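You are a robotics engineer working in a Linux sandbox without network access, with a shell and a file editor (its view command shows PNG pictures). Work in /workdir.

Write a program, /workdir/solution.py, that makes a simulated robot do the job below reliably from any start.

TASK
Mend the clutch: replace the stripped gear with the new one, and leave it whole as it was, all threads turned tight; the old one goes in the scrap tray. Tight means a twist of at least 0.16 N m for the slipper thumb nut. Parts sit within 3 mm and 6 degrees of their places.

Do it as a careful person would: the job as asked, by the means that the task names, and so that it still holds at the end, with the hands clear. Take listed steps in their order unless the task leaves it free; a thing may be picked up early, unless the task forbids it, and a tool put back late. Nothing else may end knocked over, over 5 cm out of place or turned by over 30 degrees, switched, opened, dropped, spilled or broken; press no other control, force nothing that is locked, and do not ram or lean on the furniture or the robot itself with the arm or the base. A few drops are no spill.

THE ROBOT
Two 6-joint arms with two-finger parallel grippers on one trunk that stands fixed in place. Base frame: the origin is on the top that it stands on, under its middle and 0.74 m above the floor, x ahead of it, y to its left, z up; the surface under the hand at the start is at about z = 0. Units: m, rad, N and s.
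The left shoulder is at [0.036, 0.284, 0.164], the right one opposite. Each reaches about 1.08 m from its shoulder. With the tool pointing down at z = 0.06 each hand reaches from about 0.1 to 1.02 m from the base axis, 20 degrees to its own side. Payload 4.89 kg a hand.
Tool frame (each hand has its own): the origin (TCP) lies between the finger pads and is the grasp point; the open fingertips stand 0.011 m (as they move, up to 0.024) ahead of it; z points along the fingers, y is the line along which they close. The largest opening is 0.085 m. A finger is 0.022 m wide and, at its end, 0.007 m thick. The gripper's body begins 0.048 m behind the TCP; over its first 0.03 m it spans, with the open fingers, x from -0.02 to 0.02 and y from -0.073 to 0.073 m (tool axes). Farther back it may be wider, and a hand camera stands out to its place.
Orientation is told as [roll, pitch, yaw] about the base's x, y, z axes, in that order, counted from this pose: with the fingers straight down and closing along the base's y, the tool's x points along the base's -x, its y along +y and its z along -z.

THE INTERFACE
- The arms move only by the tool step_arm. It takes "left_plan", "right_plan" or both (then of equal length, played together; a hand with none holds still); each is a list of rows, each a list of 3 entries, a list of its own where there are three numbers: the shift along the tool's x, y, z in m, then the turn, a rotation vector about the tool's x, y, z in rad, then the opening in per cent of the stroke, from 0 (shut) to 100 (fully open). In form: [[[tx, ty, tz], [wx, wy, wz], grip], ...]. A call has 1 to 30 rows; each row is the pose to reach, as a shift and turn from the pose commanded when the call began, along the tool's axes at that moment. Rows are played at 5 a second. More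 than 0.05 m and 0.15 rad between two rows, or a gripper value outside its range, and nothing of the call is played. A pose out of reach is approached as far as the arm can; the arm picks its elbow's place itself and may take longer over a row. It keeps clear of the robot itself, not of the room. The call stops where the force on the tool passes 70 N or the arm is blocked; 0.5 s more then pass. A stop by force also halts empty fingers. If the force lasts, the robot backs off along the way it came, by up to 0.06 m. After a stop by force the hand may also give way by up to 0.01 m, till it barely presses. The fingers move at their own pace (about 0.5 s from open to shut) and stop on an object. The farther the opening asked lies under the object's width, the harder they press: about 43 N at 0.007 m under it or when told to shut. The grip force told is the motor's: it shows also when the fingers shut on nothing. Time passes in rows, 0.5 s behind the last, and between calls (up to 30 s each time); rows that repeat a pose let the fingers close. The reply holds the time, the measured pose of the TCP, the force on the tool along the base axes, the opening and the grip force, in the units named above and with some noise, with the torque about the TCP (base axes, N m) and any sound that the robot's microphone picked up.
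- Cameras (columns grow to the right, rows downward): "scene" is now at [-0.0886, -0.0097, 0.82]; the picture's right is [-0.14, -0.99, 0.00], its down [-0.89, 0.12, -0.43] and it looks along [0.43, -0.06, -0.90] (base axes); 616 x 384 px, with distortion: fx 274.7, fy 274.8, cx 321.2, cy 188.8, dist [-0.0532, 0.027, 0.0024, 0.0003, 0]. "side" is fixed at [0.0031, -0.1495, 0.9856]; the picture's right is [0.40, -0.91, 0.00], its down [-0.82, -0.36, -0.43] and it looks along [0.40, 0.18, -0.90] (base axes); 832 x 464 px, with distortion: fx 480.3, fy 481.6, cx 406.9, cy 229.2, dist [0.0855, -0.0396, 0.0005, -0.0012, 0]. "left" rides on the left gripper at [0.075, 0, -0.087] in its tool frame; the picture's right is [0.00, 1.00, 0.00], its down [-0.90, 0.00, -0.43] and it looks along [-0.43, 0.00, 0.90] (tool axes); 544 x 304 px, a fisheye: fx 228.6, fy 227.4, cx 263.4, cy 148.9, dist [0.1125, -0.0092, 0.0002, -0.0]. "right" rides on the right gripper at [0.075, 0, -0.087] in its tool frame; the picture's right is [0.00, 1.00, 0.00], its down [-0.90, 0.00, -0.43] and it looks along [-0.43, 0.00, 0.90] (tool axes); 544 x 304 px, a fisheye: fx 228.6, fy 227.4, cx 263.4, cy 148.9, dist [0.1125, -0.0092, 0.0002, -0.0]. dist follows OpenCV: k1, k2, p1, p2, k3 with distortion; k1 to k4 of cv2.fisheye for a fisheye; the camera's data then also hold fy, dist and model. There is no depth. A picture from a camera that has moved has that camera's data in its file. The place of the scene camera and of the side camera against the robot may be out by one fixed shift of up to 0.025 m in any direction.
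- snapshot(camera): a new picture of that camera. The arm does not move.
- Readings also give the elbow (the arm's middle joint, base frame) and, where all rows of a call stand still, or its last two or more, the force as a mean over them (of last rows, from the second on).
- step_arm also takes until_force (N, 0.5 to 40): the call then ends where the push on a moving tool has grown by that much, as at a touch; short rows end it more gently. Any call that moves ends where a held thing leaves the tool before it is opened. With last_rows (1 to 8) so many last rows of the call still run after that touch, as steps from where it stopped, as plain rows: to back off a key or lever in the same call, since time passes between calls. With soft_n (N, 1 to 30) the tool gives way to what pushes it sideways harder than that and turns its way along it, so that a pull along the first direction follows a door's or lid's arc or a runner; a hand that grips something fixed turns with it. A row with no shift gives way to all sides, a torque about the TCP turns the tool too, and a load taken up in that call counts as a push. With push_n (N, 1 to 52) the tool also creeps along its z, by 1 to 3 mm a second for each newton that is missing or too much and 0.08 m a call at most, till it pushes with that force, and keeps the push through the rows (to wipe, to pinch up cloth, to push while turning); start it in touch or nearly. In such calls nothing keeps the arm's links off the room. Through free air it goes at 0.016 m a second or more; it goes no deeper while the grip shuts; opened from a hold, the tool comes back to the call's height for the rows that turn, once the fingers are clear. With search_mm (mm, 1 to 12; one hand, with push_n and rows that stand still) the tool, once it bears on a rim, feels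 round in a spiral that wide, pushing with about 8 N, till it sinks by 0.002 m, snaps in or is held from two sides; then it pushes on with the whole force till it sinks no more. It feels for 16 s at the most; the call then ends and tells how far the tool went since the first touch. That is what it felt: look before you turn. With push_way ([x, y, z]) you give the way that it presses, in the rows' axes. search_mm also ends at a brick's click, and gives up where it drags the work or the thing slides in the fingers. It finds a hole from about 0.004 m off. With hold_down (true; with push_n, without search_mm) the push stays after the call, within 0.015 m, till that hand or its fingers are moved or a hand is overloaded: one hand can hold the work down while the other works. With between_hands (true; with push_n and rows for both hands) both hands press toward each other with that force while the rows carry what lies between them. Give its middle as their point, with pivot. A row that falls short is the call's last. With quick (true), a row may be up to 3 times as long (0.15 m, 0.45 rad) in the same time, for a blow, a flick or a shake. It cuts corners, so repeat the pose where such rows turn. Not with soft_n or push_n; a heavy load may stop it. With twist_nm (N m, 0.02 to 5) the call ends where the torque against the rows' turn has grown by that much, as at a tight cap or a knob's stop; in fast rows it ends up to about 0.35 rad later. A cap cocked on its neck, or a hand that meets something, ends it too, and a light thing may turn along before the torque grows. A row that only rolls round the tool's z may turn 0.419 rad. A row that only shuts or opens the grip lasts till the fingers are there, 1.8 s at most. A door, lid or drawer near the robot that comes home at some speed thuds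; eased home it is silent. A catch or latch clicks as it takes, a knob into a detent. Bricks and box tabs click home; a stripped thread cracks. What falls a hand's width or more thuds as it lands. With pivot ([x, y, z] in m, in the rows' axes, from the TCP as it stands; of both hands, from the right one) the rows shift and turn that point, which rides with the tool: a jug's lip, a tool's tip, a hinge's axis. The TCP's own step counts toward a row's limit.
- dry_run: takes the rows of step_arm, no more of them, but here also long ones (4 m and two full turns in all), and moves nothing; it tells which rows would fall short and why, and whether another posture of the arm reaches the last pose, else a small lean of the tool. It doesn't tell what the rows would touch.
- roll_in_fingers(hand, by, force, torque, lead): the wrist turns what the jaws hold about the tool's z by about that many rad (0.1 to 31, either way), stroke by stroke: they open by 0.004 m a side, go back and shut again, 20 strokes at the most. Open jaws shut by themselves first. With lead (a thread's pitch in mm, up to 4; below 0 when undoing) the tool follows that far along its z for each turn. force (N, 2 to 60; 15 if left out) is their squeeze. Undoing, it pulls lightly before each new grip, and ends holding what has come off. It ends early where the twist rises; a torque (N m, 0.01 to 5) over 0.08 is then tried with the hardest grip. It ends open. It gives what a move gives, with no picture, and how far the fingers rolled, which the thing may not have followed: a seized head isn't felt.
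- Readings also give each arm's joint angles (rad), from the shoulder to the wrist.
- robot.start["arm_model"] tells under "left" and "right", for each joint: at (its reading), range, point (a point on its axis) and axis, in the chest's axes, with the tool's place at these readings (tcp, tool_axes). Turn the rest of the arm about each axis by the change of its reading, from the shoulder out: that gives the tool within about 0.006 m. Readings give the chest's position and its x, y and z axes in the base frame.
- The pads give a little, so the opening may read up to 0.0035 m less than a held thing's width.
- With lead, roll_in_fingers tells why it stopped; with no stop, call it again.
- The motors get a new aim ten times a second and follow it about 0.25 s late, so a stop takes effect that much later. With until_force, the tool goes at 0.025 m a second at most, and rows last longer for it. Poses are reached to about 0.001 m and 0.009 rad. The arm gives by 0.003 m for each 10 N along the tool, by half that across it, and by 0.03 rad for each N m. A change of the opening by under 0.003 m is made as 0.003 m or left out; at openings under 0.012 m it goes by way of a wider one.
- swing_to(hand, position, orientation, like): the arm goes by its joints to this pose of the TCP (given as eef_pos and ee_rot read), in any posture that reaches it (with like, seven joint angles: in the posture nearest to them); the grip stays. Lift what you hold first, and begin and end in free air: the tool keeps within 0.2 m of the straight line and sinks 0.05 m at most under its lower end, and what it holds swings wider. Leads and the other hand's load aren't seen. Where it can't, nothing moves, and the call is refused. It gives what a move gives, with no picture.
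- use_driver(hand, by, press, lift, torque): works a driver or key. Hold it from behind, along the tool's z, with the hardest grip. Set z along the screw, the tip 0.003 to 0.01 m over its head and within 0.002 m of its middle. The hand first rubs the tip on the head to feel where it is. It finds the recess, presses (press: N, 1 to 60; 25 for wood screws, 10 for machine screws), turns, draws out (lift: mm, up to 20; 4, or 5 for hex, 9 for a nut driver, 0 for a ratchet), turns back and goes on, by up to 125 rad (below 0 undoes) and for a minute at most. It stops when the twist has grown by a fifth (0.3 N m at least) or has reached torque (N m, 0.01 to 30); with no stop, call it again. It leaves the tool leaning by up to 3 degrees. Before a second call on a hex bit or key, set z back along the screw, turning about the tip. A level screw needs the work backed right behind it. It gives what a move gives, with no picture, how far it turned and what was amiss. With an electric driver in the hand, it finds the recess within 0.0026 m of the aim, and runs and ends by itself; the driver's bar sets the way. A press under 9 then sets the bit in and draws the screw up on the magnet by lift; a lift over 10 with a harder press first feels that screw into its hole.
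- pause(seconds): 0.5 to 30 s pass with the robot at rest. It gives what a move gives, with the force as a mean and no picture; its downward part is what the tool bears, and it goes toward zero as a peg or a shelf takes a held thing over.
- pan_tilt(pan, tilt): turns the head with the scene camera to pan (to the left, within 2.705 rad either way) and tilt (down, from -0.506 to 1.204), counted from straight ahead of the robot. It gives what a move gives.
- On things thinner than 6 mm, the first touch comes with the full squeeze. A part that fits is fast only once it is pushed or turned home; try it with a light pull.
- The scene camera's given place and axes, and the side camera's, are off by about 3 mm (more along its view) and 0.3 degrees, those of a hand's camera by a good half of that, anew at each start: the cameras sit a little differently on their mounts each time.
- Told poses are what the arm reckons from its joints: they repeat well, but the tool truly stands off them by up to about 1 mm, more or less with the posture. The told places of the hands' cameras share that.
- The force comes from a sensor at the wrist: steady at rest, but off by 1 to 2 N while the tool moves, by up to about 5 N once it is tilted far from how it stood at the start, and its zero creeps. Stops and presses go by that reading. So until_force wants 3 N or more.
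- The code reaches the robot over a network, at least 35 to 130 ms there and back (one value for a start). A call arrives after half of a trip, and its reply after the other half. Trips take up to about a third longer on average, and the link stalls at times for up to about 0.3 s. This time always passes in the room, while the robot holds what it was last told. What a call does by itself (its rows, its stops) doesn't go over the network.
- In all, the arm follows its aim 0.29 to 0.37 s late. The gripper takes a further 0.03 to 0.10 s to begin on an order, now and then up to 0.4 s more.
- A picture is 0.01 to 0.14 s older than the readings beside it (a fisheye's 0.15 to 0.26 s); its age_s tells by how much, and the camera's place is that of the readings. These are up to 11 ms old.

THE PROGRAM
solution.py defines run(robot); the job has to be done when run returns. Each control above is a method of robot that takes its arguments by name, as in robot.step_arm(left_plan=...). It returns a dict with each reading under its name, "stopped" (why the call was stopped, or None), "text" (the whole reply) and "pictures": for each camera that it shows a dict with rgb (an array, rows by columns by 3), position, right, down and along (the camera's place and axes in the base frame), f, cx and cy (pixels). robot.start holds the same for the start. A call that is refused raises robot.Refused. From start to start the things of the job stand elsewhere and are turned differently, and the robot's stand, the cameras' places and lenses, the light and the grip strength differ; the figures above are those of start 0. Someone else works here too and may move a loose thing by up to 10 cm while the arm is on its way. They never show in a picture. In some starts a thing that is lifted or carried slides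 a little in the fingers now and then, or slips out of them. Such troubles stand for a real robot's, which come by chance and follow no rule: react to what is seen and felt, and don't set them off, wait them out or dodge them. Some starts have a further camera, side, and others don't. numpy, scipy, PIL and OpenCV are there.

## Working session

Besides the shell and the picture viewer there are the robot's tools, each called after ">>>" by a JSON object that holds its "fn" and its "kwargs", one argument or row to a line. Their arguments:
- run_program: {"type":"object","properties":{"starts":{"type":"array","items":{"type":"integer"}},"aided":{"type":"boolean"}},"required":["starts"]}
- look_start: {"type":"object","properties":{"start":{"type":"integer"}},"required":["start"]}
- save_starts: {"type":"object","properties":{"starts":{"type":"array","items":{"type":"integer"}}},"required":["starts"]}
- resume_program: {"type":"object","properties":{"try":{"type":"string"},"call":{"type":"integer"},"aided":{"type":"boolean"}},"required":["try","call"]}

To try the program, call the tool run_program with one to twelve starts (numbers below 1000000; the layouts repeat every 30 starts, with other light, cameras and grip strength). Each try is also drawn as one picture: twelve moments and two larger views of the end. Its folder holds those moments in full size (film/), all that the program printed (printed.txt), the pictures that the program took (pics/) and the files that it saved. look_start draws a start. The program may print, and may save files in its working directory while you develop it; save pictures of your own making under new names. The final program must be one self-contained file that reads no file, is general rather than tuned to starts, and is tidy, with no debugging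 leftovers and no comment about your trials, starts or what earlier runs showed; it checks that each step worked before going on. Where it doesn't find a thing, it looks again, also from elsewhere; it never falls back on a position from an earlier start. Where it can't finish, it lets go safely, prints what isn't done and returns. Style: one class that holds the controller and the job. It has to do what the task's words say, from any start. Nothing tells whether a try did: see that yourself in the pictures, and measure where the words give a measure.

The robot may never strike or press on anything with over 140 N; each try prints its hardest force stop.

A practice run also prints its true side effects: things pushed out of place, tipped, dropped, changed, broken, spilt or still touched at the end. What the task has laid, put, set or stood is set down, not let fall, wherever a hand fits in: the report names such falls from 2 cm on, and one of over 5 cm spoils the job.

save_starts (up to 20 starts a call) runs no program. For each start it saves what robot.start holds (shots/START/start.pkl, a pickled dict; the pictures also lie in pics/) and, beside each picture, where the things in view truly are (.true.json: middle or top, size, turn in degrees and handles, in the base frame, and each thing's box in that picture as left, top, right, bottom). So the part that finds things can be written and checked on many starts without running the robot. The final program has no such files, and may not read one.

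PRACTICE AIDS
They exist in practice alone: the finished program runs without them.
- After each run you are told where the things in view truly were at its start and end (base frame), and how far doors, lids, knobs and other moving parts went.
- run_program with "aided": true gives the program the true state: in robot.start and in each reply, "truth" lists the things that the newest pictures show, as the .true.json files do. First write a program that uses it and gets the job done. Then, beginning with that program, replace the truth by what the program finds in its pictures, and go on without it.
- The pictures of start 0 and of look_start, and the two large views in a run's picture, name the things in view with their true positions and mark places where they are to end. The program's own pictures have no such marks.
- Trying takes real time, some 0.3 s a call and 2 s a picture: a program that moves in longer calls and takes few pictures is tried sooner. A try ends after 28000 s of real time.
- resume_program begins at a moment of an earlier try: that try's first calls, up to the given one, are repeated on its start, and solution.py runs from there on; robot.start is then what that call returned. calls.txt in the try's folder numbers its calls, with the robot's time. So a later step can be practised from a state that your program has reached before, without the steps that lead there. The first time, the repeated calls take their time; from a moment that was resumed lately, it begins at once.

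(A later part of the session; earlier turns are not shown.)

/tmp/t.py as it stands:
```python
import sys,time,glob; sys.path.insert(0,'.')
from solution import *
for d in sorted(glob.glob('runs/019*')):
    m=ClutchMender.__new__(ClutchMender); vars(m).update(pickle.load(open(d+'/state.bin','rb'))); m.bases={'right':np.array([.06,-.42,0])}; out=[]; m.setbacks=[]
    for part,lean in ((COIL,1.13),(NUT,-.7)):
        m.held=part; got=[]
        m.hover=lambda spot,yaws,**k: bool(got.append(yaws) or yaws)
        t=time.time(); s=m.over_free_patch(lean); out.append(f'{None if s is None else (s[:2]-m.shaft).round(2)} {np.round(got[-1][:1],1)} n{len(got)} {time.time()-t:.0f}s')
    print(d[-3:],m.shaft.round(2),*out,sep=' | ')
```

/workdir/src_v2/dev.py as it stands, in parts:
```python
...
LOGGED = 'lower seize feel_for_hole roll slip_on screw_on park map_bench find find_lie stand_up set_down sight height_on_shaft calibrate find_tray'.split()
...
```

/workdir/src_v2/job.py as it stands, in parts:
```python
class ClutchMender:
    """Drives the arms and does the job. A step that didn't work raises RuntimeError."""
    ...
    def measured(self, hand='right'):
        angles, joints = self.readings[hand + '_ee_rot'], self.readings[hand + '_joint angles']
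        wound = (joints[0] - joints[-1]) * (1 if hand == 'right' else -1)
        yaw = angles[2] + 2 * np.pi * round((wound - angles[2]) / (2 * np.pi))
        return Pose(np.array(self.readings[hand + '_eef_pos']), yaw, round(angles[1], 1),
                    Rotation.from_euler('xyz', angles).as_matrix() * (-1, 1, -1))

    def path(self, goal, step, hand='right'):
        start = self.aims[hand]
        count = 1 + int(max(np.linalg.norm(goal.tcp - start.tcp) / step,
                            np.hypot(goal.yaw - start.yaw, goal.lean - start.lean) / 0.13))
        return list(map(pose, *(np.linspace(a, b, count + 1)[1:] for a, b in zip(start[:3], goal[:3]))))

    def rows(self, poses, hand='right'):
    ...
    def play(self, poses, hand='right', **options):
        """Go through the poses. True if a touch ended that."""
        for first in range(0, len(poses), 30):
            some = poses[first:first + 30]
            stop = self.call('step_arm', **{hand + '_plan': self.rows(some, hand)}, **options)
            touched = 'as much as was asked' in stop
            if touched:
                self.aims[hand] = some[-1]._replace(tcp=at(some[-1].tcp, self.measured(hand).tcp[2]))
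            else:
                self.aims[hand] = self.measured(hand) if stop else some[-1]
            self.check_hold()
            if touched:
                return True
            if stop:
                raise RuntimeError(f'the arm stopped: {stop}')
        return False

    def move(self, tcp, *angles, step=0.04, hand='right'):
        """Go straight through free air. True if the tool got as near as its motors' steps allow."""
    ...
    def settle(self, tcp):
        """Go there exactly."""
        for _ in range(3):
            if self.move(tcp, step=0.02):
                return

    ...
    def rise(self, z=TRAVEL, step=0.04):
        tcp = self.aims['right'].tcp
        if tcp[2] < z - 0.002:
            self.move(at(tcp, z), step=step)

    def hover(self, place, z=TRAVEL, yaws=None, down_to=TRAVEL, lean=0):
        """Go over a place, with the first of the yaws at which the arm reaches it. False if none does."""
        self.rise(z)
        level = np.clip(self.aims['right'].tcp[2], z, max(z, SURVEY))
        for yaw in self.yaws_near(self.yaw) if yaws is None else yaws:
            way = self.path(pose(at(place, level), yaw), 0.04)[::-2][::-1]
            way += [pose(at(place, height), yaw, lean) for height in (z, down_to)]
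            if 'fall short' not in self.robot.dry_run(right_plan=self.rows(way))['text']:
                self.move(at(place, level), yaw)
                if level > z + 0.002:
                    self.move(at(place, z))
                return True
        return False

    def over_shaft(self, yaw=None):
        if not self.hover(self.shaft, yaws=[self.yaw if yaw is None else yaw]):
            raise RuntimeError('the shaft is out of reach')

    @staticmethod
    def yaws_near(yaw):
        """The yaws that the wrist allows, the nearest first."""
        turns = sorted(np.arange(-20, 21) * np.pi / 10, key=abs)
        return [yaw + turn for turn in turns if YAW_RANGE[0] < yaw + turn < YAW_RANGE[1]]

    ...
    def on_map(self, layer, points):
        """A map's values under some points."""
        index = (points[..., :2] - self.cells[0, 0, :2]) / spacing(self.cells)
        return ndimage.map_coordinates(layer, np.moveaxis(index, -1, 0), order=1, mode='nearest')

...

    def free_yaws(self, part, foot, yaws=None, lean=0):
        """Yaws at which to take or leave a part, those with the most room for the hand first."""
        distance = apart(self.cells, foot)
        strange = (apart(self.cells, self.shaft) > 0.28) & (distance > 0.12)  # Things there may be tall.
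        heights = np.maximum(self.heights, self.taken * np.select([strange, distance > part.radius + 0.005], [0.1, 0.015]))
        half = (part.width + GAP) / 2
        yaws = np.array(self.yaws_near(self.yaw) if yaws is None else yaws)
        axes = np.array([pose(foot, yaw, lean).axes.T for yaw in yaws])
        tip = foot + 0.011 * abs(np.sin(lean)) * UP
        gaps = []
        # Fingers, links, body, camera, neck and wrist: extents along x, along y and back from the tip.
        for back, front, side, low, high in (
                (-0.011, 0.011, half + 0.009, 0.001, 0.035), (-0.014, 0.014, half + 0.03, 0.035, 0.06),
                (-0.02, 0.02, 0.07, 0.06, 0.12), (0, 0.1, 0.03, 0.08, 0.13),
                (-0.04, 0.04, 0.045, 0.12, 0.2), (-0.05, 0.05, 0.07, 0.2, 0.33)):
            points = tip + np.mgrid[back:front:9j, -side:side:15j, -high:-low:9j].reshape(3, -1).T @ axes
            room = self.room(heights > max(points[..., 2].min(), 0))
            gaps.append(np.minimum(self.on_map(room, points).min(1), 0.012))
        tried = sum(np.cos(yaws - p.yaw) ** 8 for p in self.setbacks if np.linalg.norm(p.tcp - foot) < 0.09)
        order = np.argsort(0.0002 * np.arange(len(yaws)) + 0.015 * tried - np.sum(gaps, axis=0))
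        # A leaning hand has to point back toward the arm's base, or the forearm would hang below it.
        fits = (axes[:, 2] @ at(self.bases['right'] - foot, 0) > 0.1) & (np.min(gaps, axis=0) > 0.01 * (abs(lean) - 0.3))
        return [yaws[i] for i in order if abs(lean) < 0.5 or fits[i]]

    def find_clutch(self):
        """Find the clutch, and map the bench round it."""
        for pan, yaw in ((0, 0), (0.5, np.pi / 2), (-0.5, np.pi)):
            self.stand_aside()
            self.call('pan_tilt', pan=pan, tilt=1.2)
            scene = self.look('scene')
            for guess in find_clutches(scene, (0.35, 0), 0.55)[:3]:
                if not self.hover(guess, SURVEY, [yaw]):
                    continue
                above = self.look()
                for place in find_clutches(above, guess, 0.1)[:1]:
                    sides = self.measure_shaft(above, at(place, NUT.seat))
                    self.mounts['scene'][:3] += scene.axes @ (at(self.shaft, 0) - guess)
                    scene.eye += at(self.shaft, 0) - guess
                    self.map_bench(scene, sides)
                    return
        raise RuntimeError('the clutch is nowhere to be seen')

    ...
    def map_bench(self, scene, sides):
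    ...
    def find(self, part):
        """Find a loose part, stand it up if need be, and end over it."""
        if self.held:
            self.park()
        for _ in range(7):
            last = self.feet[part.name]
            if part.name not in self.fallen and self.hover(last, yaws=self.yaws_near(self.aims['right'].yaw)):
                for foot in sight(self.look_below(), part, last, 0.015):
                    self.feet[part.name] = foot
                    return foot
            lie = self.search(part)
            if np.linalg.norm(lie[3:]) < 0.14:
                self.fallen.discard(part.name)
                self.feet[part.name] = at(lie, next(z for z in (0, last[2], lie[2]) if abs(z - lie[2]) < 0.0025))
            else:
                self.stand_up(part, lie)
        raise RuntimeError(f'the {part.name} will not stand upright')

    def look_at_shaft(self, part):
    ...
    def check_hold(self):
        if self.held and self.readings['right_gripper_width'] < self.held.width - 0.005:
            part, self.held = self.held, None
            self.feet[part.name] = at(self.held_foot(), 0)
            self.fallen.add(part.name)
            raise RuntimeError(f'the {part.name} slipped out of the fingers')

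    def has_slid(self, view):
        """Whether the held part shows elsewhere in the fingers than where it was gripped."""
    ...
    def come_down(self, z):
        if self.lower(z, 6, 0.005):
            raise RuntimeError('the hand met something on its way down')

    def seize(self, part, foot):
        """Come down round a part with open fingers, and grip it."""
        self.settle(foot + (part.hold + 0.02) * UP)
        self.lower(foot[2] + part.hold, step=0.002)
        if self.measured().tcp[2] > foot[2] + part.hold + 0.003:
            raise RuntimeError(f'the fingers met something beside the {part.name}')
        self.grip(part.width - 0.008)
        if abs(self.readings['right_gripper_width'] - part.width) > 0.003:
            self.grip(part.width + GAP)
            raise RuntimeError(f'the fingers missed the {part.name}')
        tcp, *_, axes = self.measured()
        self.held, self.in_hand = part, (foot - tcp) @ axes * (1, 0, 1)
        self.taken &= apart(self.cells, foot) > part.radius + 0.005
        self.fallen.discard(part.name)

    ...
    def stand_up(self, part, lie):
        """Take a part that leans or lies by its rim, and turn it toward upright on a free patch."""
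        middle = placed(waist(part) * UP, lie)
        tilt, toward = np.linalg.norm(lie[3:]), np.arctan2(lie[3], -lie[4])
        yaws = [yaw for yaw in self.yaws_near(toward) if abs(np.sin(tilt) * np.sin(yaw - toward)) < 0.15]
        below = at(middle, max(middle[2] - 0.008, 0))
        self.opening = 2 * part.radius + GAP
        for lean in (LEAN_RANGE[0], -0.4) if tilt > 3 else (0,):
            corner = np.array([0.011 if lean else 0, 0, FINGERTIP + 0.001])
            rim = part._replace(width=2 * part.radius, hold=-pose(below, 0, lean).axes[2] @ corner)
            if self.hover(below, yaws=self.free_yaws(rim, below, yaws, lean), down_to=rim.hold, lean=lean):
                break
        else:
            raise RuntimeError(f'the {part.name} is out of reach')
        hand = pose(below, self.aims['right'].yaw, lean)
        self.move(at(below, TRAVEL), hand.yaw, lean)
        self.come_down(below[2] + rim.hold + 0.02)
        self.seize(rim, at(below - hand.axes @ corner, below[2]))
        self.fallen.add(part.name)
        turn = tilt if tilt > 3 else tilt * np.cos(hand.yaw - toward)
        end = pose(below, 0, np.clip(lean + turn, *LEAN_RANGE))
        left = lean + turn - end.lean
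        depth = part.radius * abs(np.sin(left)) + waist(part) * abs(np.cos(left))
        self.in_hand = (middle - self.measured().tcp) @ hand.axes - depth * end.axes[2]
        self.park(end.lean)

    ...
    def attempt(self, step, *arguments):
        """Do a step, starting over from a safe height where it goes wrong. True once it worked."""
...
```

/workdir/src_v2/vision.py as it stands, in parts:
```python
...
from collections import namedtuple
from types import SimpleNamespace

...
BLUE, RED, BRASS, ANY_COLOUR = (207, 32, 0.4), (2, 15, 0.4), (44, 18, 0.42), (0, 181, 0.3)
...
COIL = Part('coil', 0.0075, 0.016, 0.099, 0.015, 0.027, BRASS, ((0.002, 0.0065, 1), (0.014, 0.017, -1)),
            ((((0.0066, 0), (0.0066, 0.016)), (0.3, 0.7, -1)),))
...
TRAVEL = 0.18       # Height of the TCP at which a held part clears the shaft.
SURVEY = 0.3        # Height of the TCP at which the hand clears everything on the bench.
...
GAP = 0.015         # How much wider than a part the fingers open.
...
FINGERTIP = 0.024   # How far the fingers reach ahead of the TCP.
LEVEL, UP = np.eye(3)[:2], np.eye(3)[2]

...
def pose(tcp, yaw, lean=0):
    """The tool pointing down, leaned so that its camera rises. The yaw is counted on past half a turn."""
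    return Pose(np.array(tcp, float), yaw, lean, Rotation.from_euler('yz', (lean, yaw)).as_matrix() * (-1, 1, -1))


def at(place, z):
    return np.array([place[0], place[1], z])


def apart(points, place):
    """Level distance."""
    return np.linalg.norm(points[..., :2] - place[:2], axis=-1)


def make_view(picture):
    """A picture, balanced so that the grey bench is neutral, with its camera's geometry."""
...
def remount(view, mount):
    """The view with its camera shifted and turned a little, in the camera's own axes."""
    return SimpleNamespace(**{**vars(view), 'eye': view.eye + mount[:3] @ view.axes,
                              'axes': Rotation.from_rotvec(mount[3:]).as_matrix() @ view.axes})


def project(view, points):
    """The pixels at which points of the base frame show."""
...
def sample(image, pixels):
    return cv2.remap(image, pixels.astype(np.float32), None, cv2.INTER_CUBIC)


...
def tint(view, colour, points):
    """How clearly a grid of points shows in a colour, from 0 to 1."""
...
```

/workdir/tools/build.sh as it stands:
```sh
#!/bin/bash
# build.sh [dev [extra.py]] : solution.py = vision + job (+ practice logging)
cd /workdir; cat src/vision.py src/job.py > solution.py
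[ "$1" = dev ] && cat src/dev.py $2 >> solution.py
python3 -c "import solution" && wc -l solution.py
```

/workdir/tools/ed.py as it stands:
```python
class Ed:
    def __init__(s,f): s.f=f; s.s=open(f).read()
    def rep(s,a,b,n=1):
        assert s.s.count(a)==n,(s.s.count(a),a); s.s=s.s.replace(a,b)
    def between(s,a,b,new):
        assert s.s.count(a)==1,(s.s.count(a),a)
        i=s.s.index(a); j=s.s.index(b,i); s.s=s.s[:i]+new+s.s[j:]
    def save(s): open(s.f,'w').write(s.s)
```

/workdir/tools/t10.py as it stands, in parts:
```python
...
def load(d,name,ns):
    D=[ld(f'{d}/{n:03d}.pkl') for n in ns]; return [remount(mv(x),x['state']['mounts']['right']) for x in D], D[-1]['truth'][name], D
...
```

```bash
cd /workdir && python3 - <<'E'
import sys; sys.path.insert(0,'tools')
from ed import Ed
e=Ed('src/job.py')
e.between("    def free_yaws(","        half = (part.width",'''    def obstacles(self, part, foot):
        """The heights of everything on the bench but the part itself."""
        distance = apart(self.cells, foot)
        strange = (apart(self.cells, self.shaft) > 0.28) & (distance > 0.12)  # Things there may be tall.
        loose = np.select([strange, distance > part.radius + 0.005], [0.1, 0.015])
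        return np.maximum(self.heights, self.taken * loose)

    def free_yaws(self, part, foot, yaws=None, lean=0):
        """Yaws at which to take or leave a part, those with the most room for the hand first."""
        heights = self.obstacles(part, foot)
''')
e.rep('''    def find_clutch(self):''','''    def sidestep(self, part, foot):
        """A shift that keeps fingers wider than a part on the bench off what stands next to it."""
        if part.radius > HALF_FINGER or foot[2] > 0.01:
            return np.zeros(3)
        way = at(self.aims['right'].axes[:, 0], 0)
        room = self.on_map(self.room(self.obstacles(part, foot) > 0), foot + np.outer((1, -1), 0.02 * way))
        return way * np.clip(np.minimum(room, 0.004) @ (1, -1), -0.006, 0.006)

    def find_clutch(self):''')
e.rep("self.settle(foot + (part.hold + 0.02) * UP)","self.settle(foot + self.sidestep(part, foot) + (part.hold + 0.02) * UP)")
e.rep('''        yaws = [yaw for yaw in self.yaws_near(toward) if abs(np.sin(tilt) * np.sin(yaw - toward)) < 0.15]
''','''        askew = {yaw: abs(np.sin(tilt) * np.sin(yaw - toward)) for yaw in self.yaws_near(toward)}
        yaws = [yaw for yaw in sorted(askew, key=askew.get) if askew[yaw] < 0.15 or part is COIL]
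''')
e.rep("self.come_down(below[2] + rim.hold + 0.02)","self.come_down(below[2] + rim.hold + 0.03)")
e.rep("tip = foot + 0.011 * abs","tip = foot + HALF_FINGER * abs")
e.rep("np.array([0.011 if lean else 0,","np.array([HALF_FINGER if lean else 0,")
e.save()
e=Ed('src/vision.py')
e.rep("LEVEL, UP =","HALF_FINGER = 0.011\nLEVEL, UP =")
e.save()
E
cat > tools/e12.py <<'E'

import glob
plain_run = run
def run(robot):
    s0 = pickle.load(open('/workdir/shots/0/start.pkl', 'rb'))
    robot.start.setdefault('arm_model', s0['arm_model']); robot.start.setdefault('pictures', {})['right'] = s0['pictures']['right']
    plain_run(robot)
def restore(m, folder):
    shots = [pickle.load(open(f, 'rb')) for f in sorted(glob.glob(folder + '/*.pkl'))[:7]]
    vars(m).update(shots[6]['state'])
    views = [remount(make_view(s['pic']), m.mounts['scene' if i == 0 else 'right']) for i, s in enumerate(shots)]
    m.map_bench(views[0], views[2:5])
LOGGED += ['sidestep', 'free_yaws']
def experiment(m):
    restore(m, '/workdir/runs/028_start182')
    m.feet[COIL.name] = at(m.measured().tcp, 0); m.fallen.add(COIL.name)
    print('RESULT', m.attempt(m.find, COIL))
E
tools/build.sh dev tools/e12.py
```

```text
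975 solution.py
```

>>> {"fn": "resume_program", "kwargs": {
  "try": "028_start182",
  "call": 82,
  "aided": true
}}

```text
start 182: the program ran to its end; ended at 601 s after 174 calls; force stops 0; side effects: none; picture: runs/029_start182/film.png
truly, at the start (base frame, m): new gear middle [0.261, 0.185, 0.02], turned -101.0 degrees; pressure plate middle [0.24, 0.0, 0.093], turned -90.0 degrees; slipper coil middle [0.24, 0.0, 0.107], turned -90.0 degrees; slipper thumb nut middle [0.24, 0.0, 0.121], turned -90.0 degrees; stripped gear middle [0.24, 0.0, 0.083], turned -90.0 degrees; scrap tray top [0.332, -0.17, 0.004], turned -90.0 degrees; leaflet middle [0.519, 0.51, 0.133], turned -90.0 degrees; leaflet middle [0.533, 0.059, 0.133], turned -92.0 degrees; buggy wheel middle [0.6, -0.32, 0.013], turned 90.0 degrees; short green coil middle [0.323, 0.359, 0.042], turned -90.0 degrees; rod end middle [0.323, 0.305, 0.027], turned -90.0 degrees; scrap tray middle [0.332, -0.17, 0.012], turned -90.0 degrees
truly, at the end (base frame, m): new gear middle [0.261, 0.185, 0.02], turned -101.0 degrees; pressure plate middle [0.24, 0.0, 0.093], turned -90.0 degrees; slipper coil middle [0.365, -0.019, 0.008], turned -87.0 degrees; slipper thumb nut middle [0.336, 0.049, 0.006], turned -19.0 degrees; stripped gear middle [0.24, 0.0, 0.083], turned -90.0 degrees; scrap tray top [0.33, -0.166, 0.004], turned -90.0 degrees; leaflet middle [0.533, 0.059, 0.133], turned -92.0 degrees; scrap tray middle [0.33, -0.166, 0.012], turned -90.0 degrees; gear board middle [0.304, 0.177, 0.011], turned -101.0 degrees; clutch board middle [0.205, -0.205, 0.011], turned -90.0 degrees; rod end middle [0.323, 0.305, 0.027], turned -90.0 degrees; spring cup middle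 [0.251, 0.305, 0.019], turned -90.0 degrees; peg board middle [0.285, 0.332, 0.01], turned -90.0 degrees; short green coil middle [0.323, 0.359, 0.042], turned -90.0 degrees; buggy wheel middle [0.6, -0.32, 0.013], turned 90.0 degrees; preload collar middle [0.251, 0.359, 0.013], turned -90.0 degrees
Trouble: the fingers met something beside the coil. Trouble: the fingers missed the coil. Trouble: the fingers met something beside the coil. Trouble: the coil slipped out of the fingers.
```

```bash
cd /workdir && d=$(ls -d runs/*_start182 | tail -1); echo $d; cut -c1-180 $d/log.txt | grep -vE "set_down|stand_up|^[0-9]+ park|free_yaws.*\[\] *$" | head -50
```

```text
runs/029_start182
0 find_tray view [ 0.2393 -0.0002] 0.5000 -> [ 0.3297 -0.1698] 
0 sight view new gear [ 0.2393 -0.0002  0.016 ] 0.4000 -> [[0.2606 0.1857 0.016 ] [ 0.4908 -0.0767  0.016 ]] 
0 map_bench view [view view view] -> None shaft [ 0.2393 -0.0002] yaw 1.59 mount [ 0.0003  0.0009 -0.0017 -0.0011 -0.0015 -0.0003] tray [ 0.3297 -0.1698] new [0.2606 0.1857 0.016 ]
16 find_lie [view view view] coil [ 0.3748 -0.1058  0.    ] -> [ 0.3732 -0.1101  0.0064 -1.2708  0.9233] 
16 free_yaws coil [ 0.3779 -0.1036  0.    ] [0.9425 1.2566 0.6283 1.5708] 0 -> [0.9425 0.6283 0.0000 -0.9425] 
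20 lower 0.0550 6 0.0050 -> False | tcp [0.3796, -0.1033, 0.056] F [0.2, 0.0, 0.2] w 0.0296
20 sidestep coil [ 0.3779 -0.1036  0.    ] -> [ 0.0035  0.0049 -0.    ] 
24 lower 0.0250 -> True | tcp [0.3816, -0.098, 0.047] F [0.9, 0.3, 1.5] w 0.0296
Trouble: the fingers met something beside the coil.
41 find_lie [view view view] coil [ 0.3748 -0.1048  0.    ] -> [ 0.3734 -0.1098  0.0063 -1.2708  0.9233] 
41 free_yaws coil [ 0.3781 -0.1033  0.    ] [0.9425 1.2566 0.6283 1.5708] 0 -> [0.0000 -0.3142 -0.9425 -0.6283] 
45 lower 0.0550 6 0.0050 -> False | tcp [0.3777, -0.1029, 0.0547] F [-0.4, -0.5, 0.1] w 0.0296
45 sidestep coil [ 0.3781 -0.1033  0.    ] -> [-0. -0.  0.] 
47 lower 0.0250 -> True | tcp [0.3781, -0.1031, 0.027] F [0.2, -0.2, 1.1] w 0.0296
    48 MOVED scrap tray [0.331, -0.169, 0.012] -> [0.331, -0.166, 0.012] -91.0 0 t 392.7 hand [0.378, -0.1031, 0.0275]
Trouble: the fingers missed the coil.
66 find_lie [view view view] coil [ 0.3748 -0.1028  0.    ] -> [ 0.3749 -0.1083  0.0056 -1.435   0.6389] 
66 free_yaws coil [ 0.3781 -0.101   0.    ] [1.1519 1.4661 0.8378 1.7802] 0 -> [-0.7330 2.4086 1.4661 2.0944] 
71 lower 0.0550 6 0.0050 -> False | tcp [0.3787, -0.1008, 0.0558] F [0.5, -0.5, 0.3] w 0.0296
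71 sidestep coil [ 0.3781 -0.101   0.    ] -> [-0.0011  0.001   0.    ] 
75 lower 0.0250 -> True | tcp [0.3767, -0.0997, 0.0468] F [0.6, -0.1, 3.4] w 0.0296
Trouble: the fingers met something beside the coil.
92 find_lie [view view view] coil [ 0.1898 -0.1198  0.    ] -> None 
104 find_lie [view view view] coil [ 0.3738 -0.1018  0.    ] -> [ 0.3748 -0.1074  0.0066 -1.435   0.6389] 
104 free_yaws coil [ 0.378  -0.1001  0.    ] [1.1519 1.4661 0.8378 1.7802] 0 -> [1.4661 0.8378 1.7802 0.5236] 
108 lower 0.0550 6 0.0050 -> False | tcp [0.3781, -0.0998, 0.0558] F [0.3, -0.4, -0.1] w 0.0296
108 sidestep coil [ 0.378  -0.1001  0.    ] -> [ 0.0006  0.006  -0.    ] 
111 lower 0.0250 -> False | tcp [0.3781, -0.0944, 0.0255] F [0.1, -0.7, -0.1] w 0.0296
    112 MOVED slipper coil [0.379, -0.1, 0.007] -> [0.379, -0.097, 0.007] -5.0 90 t 498.0 hand [0.3781, -0.0945, 0.0253]
112 seize coil [ 0.378  -0.1001  0.    ] -> None | tcp [0.3781, -0.0945, 0.0253] F [0.2, -0.3, -0.1] w 0.0144 in_hand [ 0.0055 -0.      0.0253] []
113 free_yaws coil [ 0.3673 -0.0322  0.    ] -> [-1.2399] 
119 lower 0.0438 5 0.0050 -> False | tcp [0.3672, -0.0318, 0.0434] F [-2.1, -3.7, 1.4] w 0.0144 rot [-0.002, -0.698, -1.241] j [0.895, 0.494, 0.0, 1.829, 1.899, 2.143, 2.264]
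120 lower 0.0228 3 -> True | tcp [0.3674, -0.0318, 0.0258] F [-2.0, -3.8, 2.3] w 0.0144 rot [-0.002, -0.698, -1.241] j [0.895, 0.525, 0.0, 1.84, 1.939, 2.143, 2.264]
    121 MOVED slipper coil [0.371, -0.041, 0.011] -> [0.375, -0.048, 0.007] -160.0 90 t 520.4 hand [0.3674, -0.0318, 0.0257]
139 find_lie [view view view] coil [ 0.3734 -0.0483  0.    ] -> [ 0.3708 -0.041   0.0066  1.435   0.6389] 
139 free_yaws coil [ 0.3741 -0.0483  0.    ] [1.9897 -1.1519 -1.4661 1.6755] 0 -> [-1.4661 1.6755 1.9897 -1.1519] 
144 lower 0.0550 6 0.0050 -> False | tcp [0.3749, -0.0479, 0.0553] F [0.2, -0.2, 0.3] w 0.0304
144 sidestep coil [ 0.3741 -0.0483  0.    ] -> [-0.  0.  0.] 
147 lower 0.0250 -> False | tcp [0.3741, -0.0481, 0.0252] F [0.3, -0.8, 0.1] w 0.0304
148 seize coil [ 0.3741 -0.0483  0.    ] -> None | tcp [0.3741, -0.0481, 0.0251] F [0.6, -0.6, 0.0] w 0.0144 in_hand [-0.0001 -0.      0.0251] []
149 free_yaws coil [ 0.3673 -0.0322  0.    ] -> [-1.2399] 
    154 step_arm heard: thud | stopped in row 7 (right hand): the held thing left the tool; the commanded pose is now the measured one t 576.1
Trouble: the coil slipped out of the fingers.
170 find_lie [view view view] coil [ 0.3647 -0.0185  0.    ] -> [ 0.3644 -0.019  -0.0003  0.      0.    ] 
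174 sight view coil [ 0.3644 -0.019   0.    ] 0.0150 -> [[ 0.3644 -0.0189  0.    ]] 
174 find coil -> [ 0.3644 -0.0189  0.    ] 
RESULT True
END new gear [0.261, 0.185, 0.02] -101.0 0
END pressure plate [0.24, 0.0, 0.093] -90.0 0
END slipper coil [0.365, -0.019, 0.008] -87.0 0
```

```bash
cd /workdir && cat > tools/t12.py <<'E'
import sys, pickle, glob; sys.path.insert(0, '/workdir')
exec(open('/workdir/src/vision.py').read() + open('/workdir/src/job.py').read())
np.set_printoptions(precision=3, suppress=True, linewidth=200)
m = ClutchMender(SimpleNamespace(start=pickle.load(open('/workdir/shots/0/start.pkl', 'rb'))))
shots = [pickle.load(open(f, 'rb')) for f in sorted(glob.glob('/workdir/runs/028_start182/*.pkl'))[:7]]
vars(m).update(shots[6]['state'])
views = [remount(make_view(s['pic']), m.mounts['scene' if i == 0 else 'right']) for i, s in enumerate(shots)]
m.map_bench(views[0], views[2:5])
foot = np.array([0.3779, -0.1036, 0]); ims = []
i, j = np.round((foot[:2] - m.cells[0, 0, :2]) / 0.002).astype(int); sl = np.s_[i - 50:i + 50, j - 50:j + 50]
for n in (8, 12, 16):
    s = pickle.load(open(f'/workdir/runs/029_start182/{n:03d}.pkl', 'rb')); v = remount(make_view(s['pic']), m.mounts['right'])
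    under = apart(m.cells, foot) < 0.08
    m.taken[under] = (tint(v, ANY_COLOUR, m.cells + 0.008 * UP) > 0.5)[under]
    a = np.clip(sample(v.rgb, project(v, m.cells + 0.008 * UP))[sl] * 150, 0, 255)
    b = np.clip(m.obstacles(COIL, foot)[sl] * 2000 + 80 * (m.obstacles(COIL, foot)[sl] > 0), 0, 255)[..., None].repeat(3, 2)
    ims.append(np.vstack([a, b]))
cv2.imwrite('/workdir/view/a.png', cv2.resize(np.hstack(ims)[..., ::-1].astype('u1'), None, fx=3, fy=3, interpolation=cv2.INTER_NEAREST))
print(np.array(m.free_yaws(COIL, foot)))
E
python3 tools/t12.py
```

```text
[ 0.959  0.645  2.216  0.017  2.53   0.331 -0.926 -0.297 -0.612  1.588  1.273  1.902 -1.24   3.158  2.844]
```

View /workdir/view/a.png

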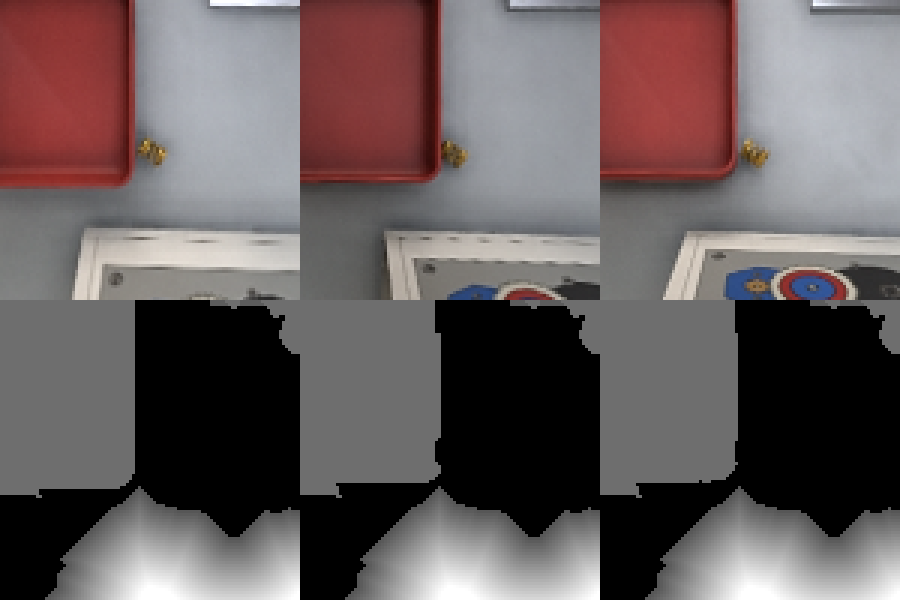

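```bash
cd /workdir && sed -e "s|exec(open('/workdir/src/vision.py').read() + open('/workdir/src/job.py').read())|exec(open('/workdir/src/vision.py').read() + open('/workdir/src/job.py').read().replace('        tried = sum', '        print(np.c_[yaws, np.array(gaps).T * 1000][np.argsort(yaws)].round(1))\\\\n        tried = sum'))|" tools/t12.py > /tmp/t.py && python3 /tmp/t.py
```

```text
[[ -1.2  -9.6   8.6  -0.5  12.   12.   12. ]
 [ -0.9 -14.   12.   11.4  12.   12.   12. ]
 [ -0.6 -15.4  12.   12.   12.   12.   12. ]
 [ -0.3 -15.6  12.   12.   12.   12.   12. ]
 [  0.  -14.2  12.   12.   12.   12.   12. ]
 [  0.3 -15.7  12.   12.   12.   12.   12. ]
 [  0.6 -13.8  12.   12.   12.   12.   12. ]
 [  1.   -8.3   9.4  12.   12.   12.   12. ]
 [  1.3  -3.7   8.1  -1.8  12.   12.   12. ]
 [  1.6  -2.8   8.3   0.7  12.   12.   12. ]
 [  1.9  -9.6   8.6  -0.5  12.   12.   12. ]
 [  2.2 -14.   12.   11.4  12.   12.   12. ]
 [  2.5 -15.4  12.   12.   12.   12.   12. ]
 [  2.8 -15.6  12.   12.  -15.6  12.   12. ]
 [  3.2 -14.2  12.   12.  -15.   12.   12. ]]
[ 0.959  0.645  2.216  0.017  2.53   0.331 -0.926 -0.297 -0.612  1.588  1.273  1.902 -1.24   3.158  2.844]
```

```bash
cd /workdir && python3 - <<'E'
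import sys; sys.path.insert(0,'tools')
from ed import Ed
e=Ed('src/job.py')
e.between("    def free_yaws(","    def sidestep(",'''    def gaps(self, part, foot, axes):
        """The level room round each box of the hand, for each set of tool axes, as it holds a part there."""
        heights = self.obstacles(part, foot)
        half = (part.width + GAP) / 2
        tip = foot + HALF_FINGER * abs(axes[0, 2, 0]) * UP
        # Fingers, links, body, camera, neck and wrist: extents along x, along y and back from the tip.
        for back, front, side, low, high in (
                (-0.011, 0.011, half + 0.009, 0.001, 0.035), (-0.014, 0.014, half + 0.03, 0.035, 0.06),
                (-0.02, 0.02, 0.07, 0.06, 0.12), (0, 0.1, 0.03, 0.08, 0.13),
                (-0.04, 0.04, 0.045, 0.12, 0.2), (-0.05, 0.05, 0.07, 0.2, 0.33)):
            box = np.mgrid[back:front:9j, -side:side:15j, -high:-low:9j].reshape(3, -1)
            points = tip + np.swapaxes(axes @ box, 1, 2)
            yield self.on_map(self.room(heights > max(points[..., 2].min(), 0)), points).min(1)

    def free_yaws(self, part, foot, yaws=None, lean=0):
        """Yaws at which to take or leave a part, those with the most room for the hand first."""
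        yaws = np.array(self.yaws_near(self.yaw) if yaws is None else yaws)
        axes = np.array([pose(foot, yaw, lean).axes for yaw in yaws])
        gaps = np.minimum(list(self.gaps(part, foot, axes)), 0.012)
        ease = np.sum(np.minimum(gaps, 4 * gaps), axis=0)  # An overlap weighs more than spare room.
        failed = sum(np.cos(yaws - bad.yaw) ** 8 for bad in self.setbacks if np.linalg.norm(bad.tcp - foot) < 0.09)
        order = np.argsort(0.0002 * np.arange(len(yaws)) + 0.015 * failed - ease)
        # A hand that leans far has to point back toward the arm's base, or the forearm would hang below it.
        inward = axes[..., 2] @ at(self.bases['right'] - foot, 0) > 0.1
        roomy = gaps.min(0) > 0.01 * (abs(lean) - 0.3)
        return [yaws[i] for i in order if abs(lean) < 0.5 or (inward[i] and roomy[i])]

''')
e.rep("""        turn = tilt if tilt > 3 else tilt * np.cos(hand.yaw - toward)
""","""        turn = tilt if tilt > 3 else tilt * np.cos(hand.yaw - toward)
        if part is COIL:  # It may stand on either end.
            turn = abs(turn)
""")
e.save()
E
python3 tools/t12.py; tools/build.sh dev tools/e12.py
```

```text
[ 1.588  0.959  1.273  0.645  1.902  2.216  0.017 -1.24  -0.926  2.53  -0.612  0.331 -0.297  3.158  2.844]
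982 solution.py
```

>>> {"fn": "resume_program", "kwargs": {
  "try": "028_start182",
  "call": 82,
  "aided": true
}}

```text
start 182: the program ran to its end; ended at 469 s after 102 calls; force stops 0; side effects: none; picture: runs/030_start182/film.png
truly, at the start (base frame, m): new gear middle [0.261, 0.185, 0.02], turned -101.0 degrees; pressure plate middle [0.24, 0.0, 0.093], turned -90.0 degrees; slipper coil middle [0.24, 0.0, 0.107], turned -90.0 degrees; slipper thumb nut middle [0.24, 0.0, 0.121], turned -90.0 degrees; stripped gear middle [0.24, 0.0, 0.083], turned -90.0 degrees; scrap tray top [0.332, -0.17, 0.004], turned -90.0 degrees; leaflet middle [0.519, 0.51, 0.133], turned -90.0 degrees; leaflet middle [0.533, 0.059, 0.133], turned -92.0 degrees; buggy wheel middle [0.6, -0.32, 0.013], turned 90.0 degrees; short green coil middle [0.323, 0.359, 0.042], turned -90.0 degrees; rod end middle [0.323, 0.305, 0.027], turned -90.0 degrees; scrap tray middle [0.332, -0.17, 0.012], turned -90.0 degrees
truly, at the end (base frame, m): 
Trouble: the fingers missed the coil. Trouble: the fingers met something beside the coil.
```

```bash
cd /workdir && d=$(ls -d runs/*_start182 | tail -1); echo $d; cut -c1-180 $d/log.txt | grep -vE "^0 |set_down|stand_up|^[0-9]+ park|free_yaws.*\[\] *$" | head -40
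```

```text
runs/030_start182
16 find_lie [view view view] coil [ 0.3748 -0.1057  0.    ] -> [ 0.3735 -0.1096  0.0061 -1.2708  0.9233] 
16 free_yaws coil [ 0.3782 -0.1031  0.    ] [0.9425 1.2566 0.6283 1.5708] 0 -> [1.5708 0.9425 1.2566 1.8850] 
20 lower 0.0550 6 0.0050 -> False | tcp [0.3783, -0.1033, 0.0553] F [0.4, 0.0, 0.0] w 0.0296
20 sidestep coil [ 0.3782 -0.1031  0.    ] -> [ 0.     0.006 -0.   ] 
22 lower 0.0250 -> False | tcp [0.3787, -0.0971, 0.0255] F [0.0, -0.1, 0.1] w 0.0296
Trouble: the fingers missed the coil.
41 find_lie [view view view] coil [ 0.3748 -0.1047  0.    ] -> [ 0.3734 -0.1098  0.0062 -1.2708  0.9233] 
41 free_yaws coil [ 0.3781 -0.1033  0.    ] [0.9425 1.2566 0.6283 1.5708] 0 -> [0.9425 1.5708 1.2566 0.6283] 
45 lower 0.0550 6 0.0050 -> False | tcp [0.3781, -0.1036, 0.0555] F [0.8, -0.3, 0.0] w 0.0304
45 sidestep coil [ 0.3781 -0.1033  0.    ] -> [ 0.0035  0.0049 -0.    ] 
49 lower 0.0250 -> True | tcp [0.3821, -0.0985, 0.0467] F [-0.3, -0.5, 2.5] w 0.0304
Trouble: the fingers met something beside the coil.
66 find_lie [view view view] coil [ 0.3758 -0.1057  0.    ] -> [ 0.3737 -0.1099  0.0065 -1.2708  0.9233] 
66 free_yaws coil [ 0.3784 -0.1034  0.    ] [0.9425 1.2566 0.6283 1.5708] 0 -> [1.5708 0.9425 1.2566 0.0000] 
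70 lower 0.0550 6 0.0050 -> False | tcp [0.3778, -0.1037, 0.0552] F [-0.2, 0.0, 0.2] w 0.0304
70 sidestep coil [ 0.3784 -0.1034  0.    ] -> [ 0.     0.006 -0.   ] 
72 lower 0.0250 -> False | tcp [0.3782, -0.0975, 0.025] F [-0.4, 0.0, 0.0] w 0.0304
    73 MOVED slipper coil [0.379, -0.104, 0.007] -> [0.379, -0.107, 0.008] -1.0 90 t 426.5 hand [0.3782, -0.0975, 0.025]
    73 MOVED scrap tray [0.333, -0.169, 0.012] -> [0.331, -0.176, 0.012] -93.0 0 t 426.5 hand [0.3782, -0.0975, 0.025]
73 seize coil [ 0.3784 -0.1034  0.    ] -> None | tcp [0.3782, -0.0975, 0.025] F [-0.2, -0.4, 0.0] w 0.0144 in_hand [ 0.0058 -0.      0.025 ] []
74 free_yaws coil [ 0.3513 -0.3042  0.    ] -> [1.5875] 
    76 INHAND slipper coil [ 9.7 -0.5 17.5 90. ] -> [ 9.6 -0.1 16.3 87. ] t 433.8
81 lower 0.0265 5 0.0050 -> False | tcp [0.3514, -0.3045, 0.027] F [-2.7, -5.4, 1.9] w 0.014 rot [0.012, 1.131, 1.6] j [0.552, 0.421, 0.0, 2.246, 1.84, 2.463, -0.628]
82 lower 0.0055 3 -> True | tcp [0.3515, -0.3044, 0.0199] F [-2.5, -5.5, 2.4] w 0.014 rot [0.012, 1.131, 1.6] j [0.552, 0.438, 0.0, 2.248, 1.861, 2.463, -0.628]
98 find_lie [view view] coil [ 0.351  -0.3046  0.    ] -> [ 0.3511 -0.3062  0.0004  0.      0.    ] 
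102 sight view coil [ 0.3511 -0.3062  0.    ] 0.0150 -> [[ 0.351  -0.3059  0.    ]] 
102 find coil -> [ 0.351  -0.3059  0.    ] 
RESULT True
END new gear [0.261, 0.185, 0.02] -101.0 0
END pressure plate [0.24, 0.0, 0.093] -90.0 0
END slipper coil [0.352, -0.322, 0.022] -72.0 149
END slipper thumb nut [0.336, 0.049, 0.006] -19.0 0
END stripped gear [0.24, 0.0, 0.083] -90.0 0
CLOCK 469.2 calls 102
```

```bash
cd /workdir && python3 - <<'E'
import sys; sys.path.insert(0,'tools')
from ed import Ed
e=Ed('src/job.py')
e.rep("""        if abs(self.readings['right_gripper_width'] - part.width) > 0.003:
""","""        excess = self.readings['right_gripper_width'] - part.width
        if not -0.003 < excess < (0.008 if part.name in self.fallen else 0.003):
""")
e.rep("""part.radius + 0.005
        self.fallen.discard(part.name)
""","""part.radius + 0.005
""")
e.rep("""        self.fallen.add(part.name)
        turn = tilt if""","""        turn = tilt if""")
e.rep("""            else:
                self.stand_up(part, lie)
""","""            else:
                self.fallen.add(part.name)
                self.stand_up(part, lie)
""")
e.rep("""            return False
        self.seize(part, at(self.shaft""","""            return False
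        self.fallen.discard(part.name)
        self.seize(part, at(self.shaft""")
e.save()
E
ls shots | tr '\n' ' '; python3 - <<'E'
import json,glob,re,pickle,numpy as np
L={}
for d in sorted(glob.glob('/workdir/shots/*')):
    n=int(d.split('/')[-1])%30
    for f in glob.glob(d+'/**/*.true.json',recursive=True):
        j=json.load(open(f)); j=j if isinstance(j,list) else next(v for v in j.values() if isinstance(v,list))
        for t in j:
            if 'centre' in t and t['name'] in('new gear','stripped gear'): L.setdefault(n,{})[t['name']]=t['centre'][:2]
for n in sorted(L):
    s,g=np.array(L[n].get('stripped gear',[9,9])),np.array(L[n].get('new gear',[9,9])); print(n,s,g,(g-s).round(3))
pickle.dump(L,open('/workdir/tools/layouts.bin','wb'))
E
cat tools/drymap.py | head -30
```

```text
0 1 10 11 12 13 14 15 16 17 18 19 2 20 21 22 23 24 25 26 27 28 29 3 4 5 6 7 8 9 0 [0.24 0.  ] [0.232 0.137] [-0.008  0.137]
1 [0.24 0.05] [0.281 0.189] [0.041 0.139]
2 [0.24 0.  ] [0.261 0.185] [0.021 0.185]
3 [0.24 0.  ] [0.163 0.155] [-0.077  0.155]
4 [ 0.19 -0.05] [0.176 0.146] [-0.014  0.196]
5 [0.24 0.05] [0.198 0.207] [-0.042  0.157]
6 [0.24 0.  ] [0.095 0.137] [-0.145  0.137]
7 [0.24 0.  ] [0.184 0.177] [-0.056  0.177]
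8 [ 0.24 -0.05] [0.261 0.135] [0.021 0.185]
9 [0.19 0.05] [0.165 0.215] [-0.025  0.165]
10 [0.19 0.1 ] [0.065 0.199] [-0.125  0.099]
11 [ 0.24 -0.05] [0.153 0.121] [-0.087  0.171]
12 [0.24 0.  ] [0.315 0.129] [0.075 0.129]
13 [0.19 0.05] [0.102 0.257] [-0.088  0.207]
14 [0.24 0.05] [0.299 0.164] [0.059 0.114]
15 [0.19 0.  ] [0.073 0.151] [-0.117  0.151]
16 [0.19 0.05] [0.174 0.255] [-0.016  0.205]
17 [0.24 0.  ] [0.214 0.163] [-0.026  0.163]
18 [0.24 0.05] [0.103 0.104] [-0.137  0.054]
19 [ 0.14 -0.05] [0.194 0.146] [0.054 0.196]
20 [0.24 0.  ] [0.238 0.159] [-0.002  0.159]
21 [0.19 0.05] [0.22  0.194] [0.03  0.144]
22 [ 0.24 -0.05] [0.184 0.084] [-0.056  0.134]
23 [0.24 0.  ] [0.242 0.194] [0.002 0.194]
24 [0.24 0.  ] [0.163 0.208] [-0.077  0.208]
25 [0.24 0.  ] [0.186 0.172] [-0.054  0.172]
26 [0.24 0.  ] [0.235 0.171] [-0.005  0.171]
27 [0.24 0.  ] [0.201 0.144] [-0.039  0.144]
28 [0.24 0.  ] [0.089 0.136] [-0.151  0.136]
29 [0.19 0.  ] [0.173 0.17 ] [-0.017  0.17 ]
import json,sys,numpy as np,re,collections
d=json.load(open(sys.argv[1]))
def code(t):
    if 'fall short' not in t: return '.'
    if 'other arm' in t: return 'o'
    if "robot's body" in t: return 'B'
    if 'joint' in t: return 'j'
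    if 'itself' in t: return 's'
    return '?'
print(collections.Counter(re.sub(r'[-\d.]+','N',t.split('(',1)[-1].split(';')[0]) for t in d.values()))
for h in ('right','left'):
    yaws=((0,1.57,3.0,-1.5) if h=='right' else (0,-1.57,-3.0,1.5))
    print(h,yaws,'columns y=+0.3..-0.3')
    for x in np.arange(0.0,0.41,0.05)[::-1]:
        print(f'{x:.2f} ','   '.join(''.join(code(d[k]) if (k:=f'{h} {x:.2f} {y:.2f} {yaw}') in d else ' ' for y in np.arange(-0.3,0.31,0.05)[::-1]) for yaw in yaws))
```

```bash
cd /workdir && cat > tools/e13.py <<'E'

import glob, re
plain_run = run
def run(robot):
    s0 = pickle.load(open('/workdir/shots/0/start.pkl', 'rb'))
    robot.start.setdefault('arm_model', s0['arm_model']); robot.start.setdefault('pictures', {})['right'] = s0['pictures']['right']
    plain_run(robot)
def experiment(m):
    vars(m).update(pickle.load(open(f'/workdir/runs/019_start128/state.bin', 'rb')))
    r = m.robot.r
    m.hover((0.28, -0.12), yaws=[1.57])
    out = {}
    for x in np.arange(0.16, -0.021, -0.02):
        line = ''
        for y in np.arange(0.32, -0.001, -0.02):
            good = 0
            for yaw in (1.57, 0.785, 0, 2.36, 3.14, -0.785):
                way = m.path(pose((x, y, TRAVEL), yaw), 0.04)[::-2][::-1] + [pose((x, y, h), yaw) for h in (TRAVEL, 0.038)]
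                t = r.dry_run(right_plan=m.rows(way))['text']
                out[round(x, 2), round(y, 2), yaw] = t
                good += 'fall short' not in t
            line += str(good)
        print(f'{x:5.2f}', line)
    pickle.dump(out, open('dry.bin', 'wb'))
E
tools/build.sh dev tools/e13.py
```

```text
990 solution.py
```

>>> {"fn": "resume_program", "kwargs": {
  "try": "019_start128",
  "call": 116
}}

```text
start 128: the program ran to its end; ended at 424 s after 1023 calls; force stops 0; side effects: sl worn was dropped, not set down; picture: runs/031_start128/film.png
truly, at the start (base frame, m): new gear middle [0.261, 0.135, 0.02], turned -119.0 degrees; pressure plate middle [0.24, -0.05, 0.093], turned -90.0 degrees; slipper coil middle [0.24, -0.05, 0.107], turned -90.0 degrees; slipper thumb nut middle [0.24, -0.05, 0.121], turned -90.0 degrees; stripped gear middle [0.24, -0.05, 0.083], turned -90.0 degrees; scrap tray top [0.332, -0.22, 0.004], turned -90.0 degrees; leaflet middle [0.512, -0.052, 0.133], turned -91.0 degrees; buggy wheel middle [0.6, -0.37, 0.013], turned 90.0 degrees; buggy wheel middle [0.53, -0.48, 0.013], turned 165.0 degrees; scrap tray middle [0.332, -0.22, 0.012], turned -90.0 degrees; rod end middle [0.323, 0.255, 0.027], turned -90.0 degrees; gear board middle [0.3, 0.113, 0.011], turned -119.0 degrees; short green coil middle [0.323, 0.309, 0.042], turned -90.0 degrees; buggy wheel middle [0.615, -0.45, 0.013], turned 115.0 degrees
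truly, at the end (base frame, m): new gear middle [0.253, 0.067, 0.004], turned -126.0 degrees; pressure plate middle [0.377, -0.042, 0.006], turned 39.0 degrees; slipper coil middle [0.39, -0.074, 0.008], turned -98.0 degrees; slipper thumb nut middle [0.363, 0.003, 0.006], turned 72.0 degrees; stripped gear middle [0.328, -0.207, 0.008], turned -134.0 degrees; scrap tray top [0.332, -0.22, 0.004], turned -90.0 degrees; scrap tray middle [0.332, -0.22, 0.012], turned -90.0 degrees; clutch board middle [0.205, -0.255, 0.011], turned -90.0 degrees; leaflet middle [0.512, -0.052, 0.133], turned -91.0 degrees; gear board middle [0.3, 0.114, 0.011], turned -119.0 degrees; rod end middle [0.323, 0.255, 0.027], turned -90.0 degrees; spring cup middle [0.251, 0.255, 0.019], turned -90.0 degrees; buggy wheel middle [0.6, -0.37, 0.013], turned 90.0 degrees; peg board middle [0.285, 0.282, 0.01], turned -90.0 degrees
```

```bash
cd /workdir && d=$(ls -d runs/*_start128 | tail -1); echo $d; echo "columns y = 0.32 ... 0"; cut -c1-180 $d/log.txt | head -12; python3 - $d <<'E'
import pickle,sys,numpy as np,re,collections
D=pickle.load(open(sys.argv[1]+'/dry.bin','rb')); L=pickle.load(open('/workdir/tools/layouts.bin','rb'))
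ok=collections.defaultdict(bool)
for (x,y,a),t in D.items(): ok[round(x*50),round(y*50)]|='fall short' not in t
bad=[]
for a in L.values():
    for b in L.values():
        g=np.array(a['stripped gear'])+np.array(b['new gear'])-b['stripped gear']
        if g[0]<.17 and not ok[round(g[0]*50),round(g[1]*50)]: bad.append(tuple(g.round(2).tolist()))
print(len(bad),'of 900',collections.Counter(bad).most_common())
for k in ((0.06,0.26,1.57),(0.04,0.14,1.57),(0.1,0.04,1.57)): print(k,D[k][:260])
E
```

```text
runs/031_start128
columns y = 0.32 ... 0
 0.16 34566666666666666
 0.14 02266666666666666
 0.12 01266666666666666
 0.10 00266666666666655
 0.08 00266666666663321
 0.06 00146666666630000
 0.04 00246666606610000
 0.02 00246666000000000
 0.00 00266666000000000
-0.02 02466666000000000
CLOCK 367.7 calls 3
14 of 900 [((0.05, 0.05), 2), ((0.04, 0.14), 2), ((0.05, 0.14), 2), ((0.1, 0.31), 1), ((0.02, 0.05), 1), ((0.02, 0.1), 1), ((0.0, 0.0), 1), ((-0.01, 0.09), 1), ((-0.0, 0.09), 1), ((0.06, 0.05), 1), ((0.05, 0.0), 1)]
(0.06, 0.26, 1.57) every row is in reach
(0.04, 0.14, 1.57) right hand would fall short: row 7 (row 7: the arm would meet the robot's body; short by 0.004 m and 0.0 rad; another posture of the arm reaches the last pose)
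(0.1, 0.04, 1.57) every row is in reach
```

```bash
cd /workdir && python3 - <<'E'
import sys; sys.path.insert(0,'tools')
from ed import Ed
e=Ed('src/job.py')
e.between("    def hover(","    def over_shaft(",'''    def hover(self, place, z=TRAVEL, yaws=None, down_to=TRAVEL, lean=0):
        """Go over a place, with the first of the yaws at which the arm reaches it. False if none does."""
        self.rise(z)
        start = self.aims['right'].tcp
        end = at(place, np.clip(start[2], z, max(z, SURVEY)))
        routes = [[end]]
        inner = min(start, end, key=lambda point: point[0])
        if inner[0] < 0.1:  # The trunk may stand in the straight way.
            routes.append([(0.2, inner[1], end[2]), end])
        for route, yaw in product(routes, self.yaws_near(self.yaw) if yaws is None else yaws):
            way = self.path(pose(route[0], yaw), 0.04)[::-2][::-1] + [pose(end, yaw)]
            way += [pose(at(place, height), yaw, lean) for height in (z, down_to)]
            if 'fall short' not in self.robot.dry_run(right_plan=self.rows(way))['text']:
                for point in route:
                    self.move(point, yaw)
                if end[2] > z + 0.002:
                    self.move(at(place, z))
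                return True
        return False

''')
e.save()
e=Ed('src/vision.py')
e.rep("from types import","from itertools import product\nfrom types import")
e.save()
E
python3 - <<'E'
s=open('/workdir/tools/e13.py').read()
s=s[:s.index("    out = {}")]+'''    for p in ((0.04, 0.14), (0.24, -0.05), (0.02, 0.16), (0.3, -0.2), (0.04, 0.1), (0.24, -0.05)):
        print(p, m.hover(p, down_to=0.038), m.measured()[:3])
    for yaw in (3.1, -1.4, 3.15, -0.3):
        print(yaw, m.hover((0.3, 0), yaws=[yaw]), m.measured()[:3], m.readings['clock'])
'''
open('/workdir/tools/e14.py','w').write(s)
E
tools/build.sh dev tools/e14.py
```

```text
988 solution.py
```

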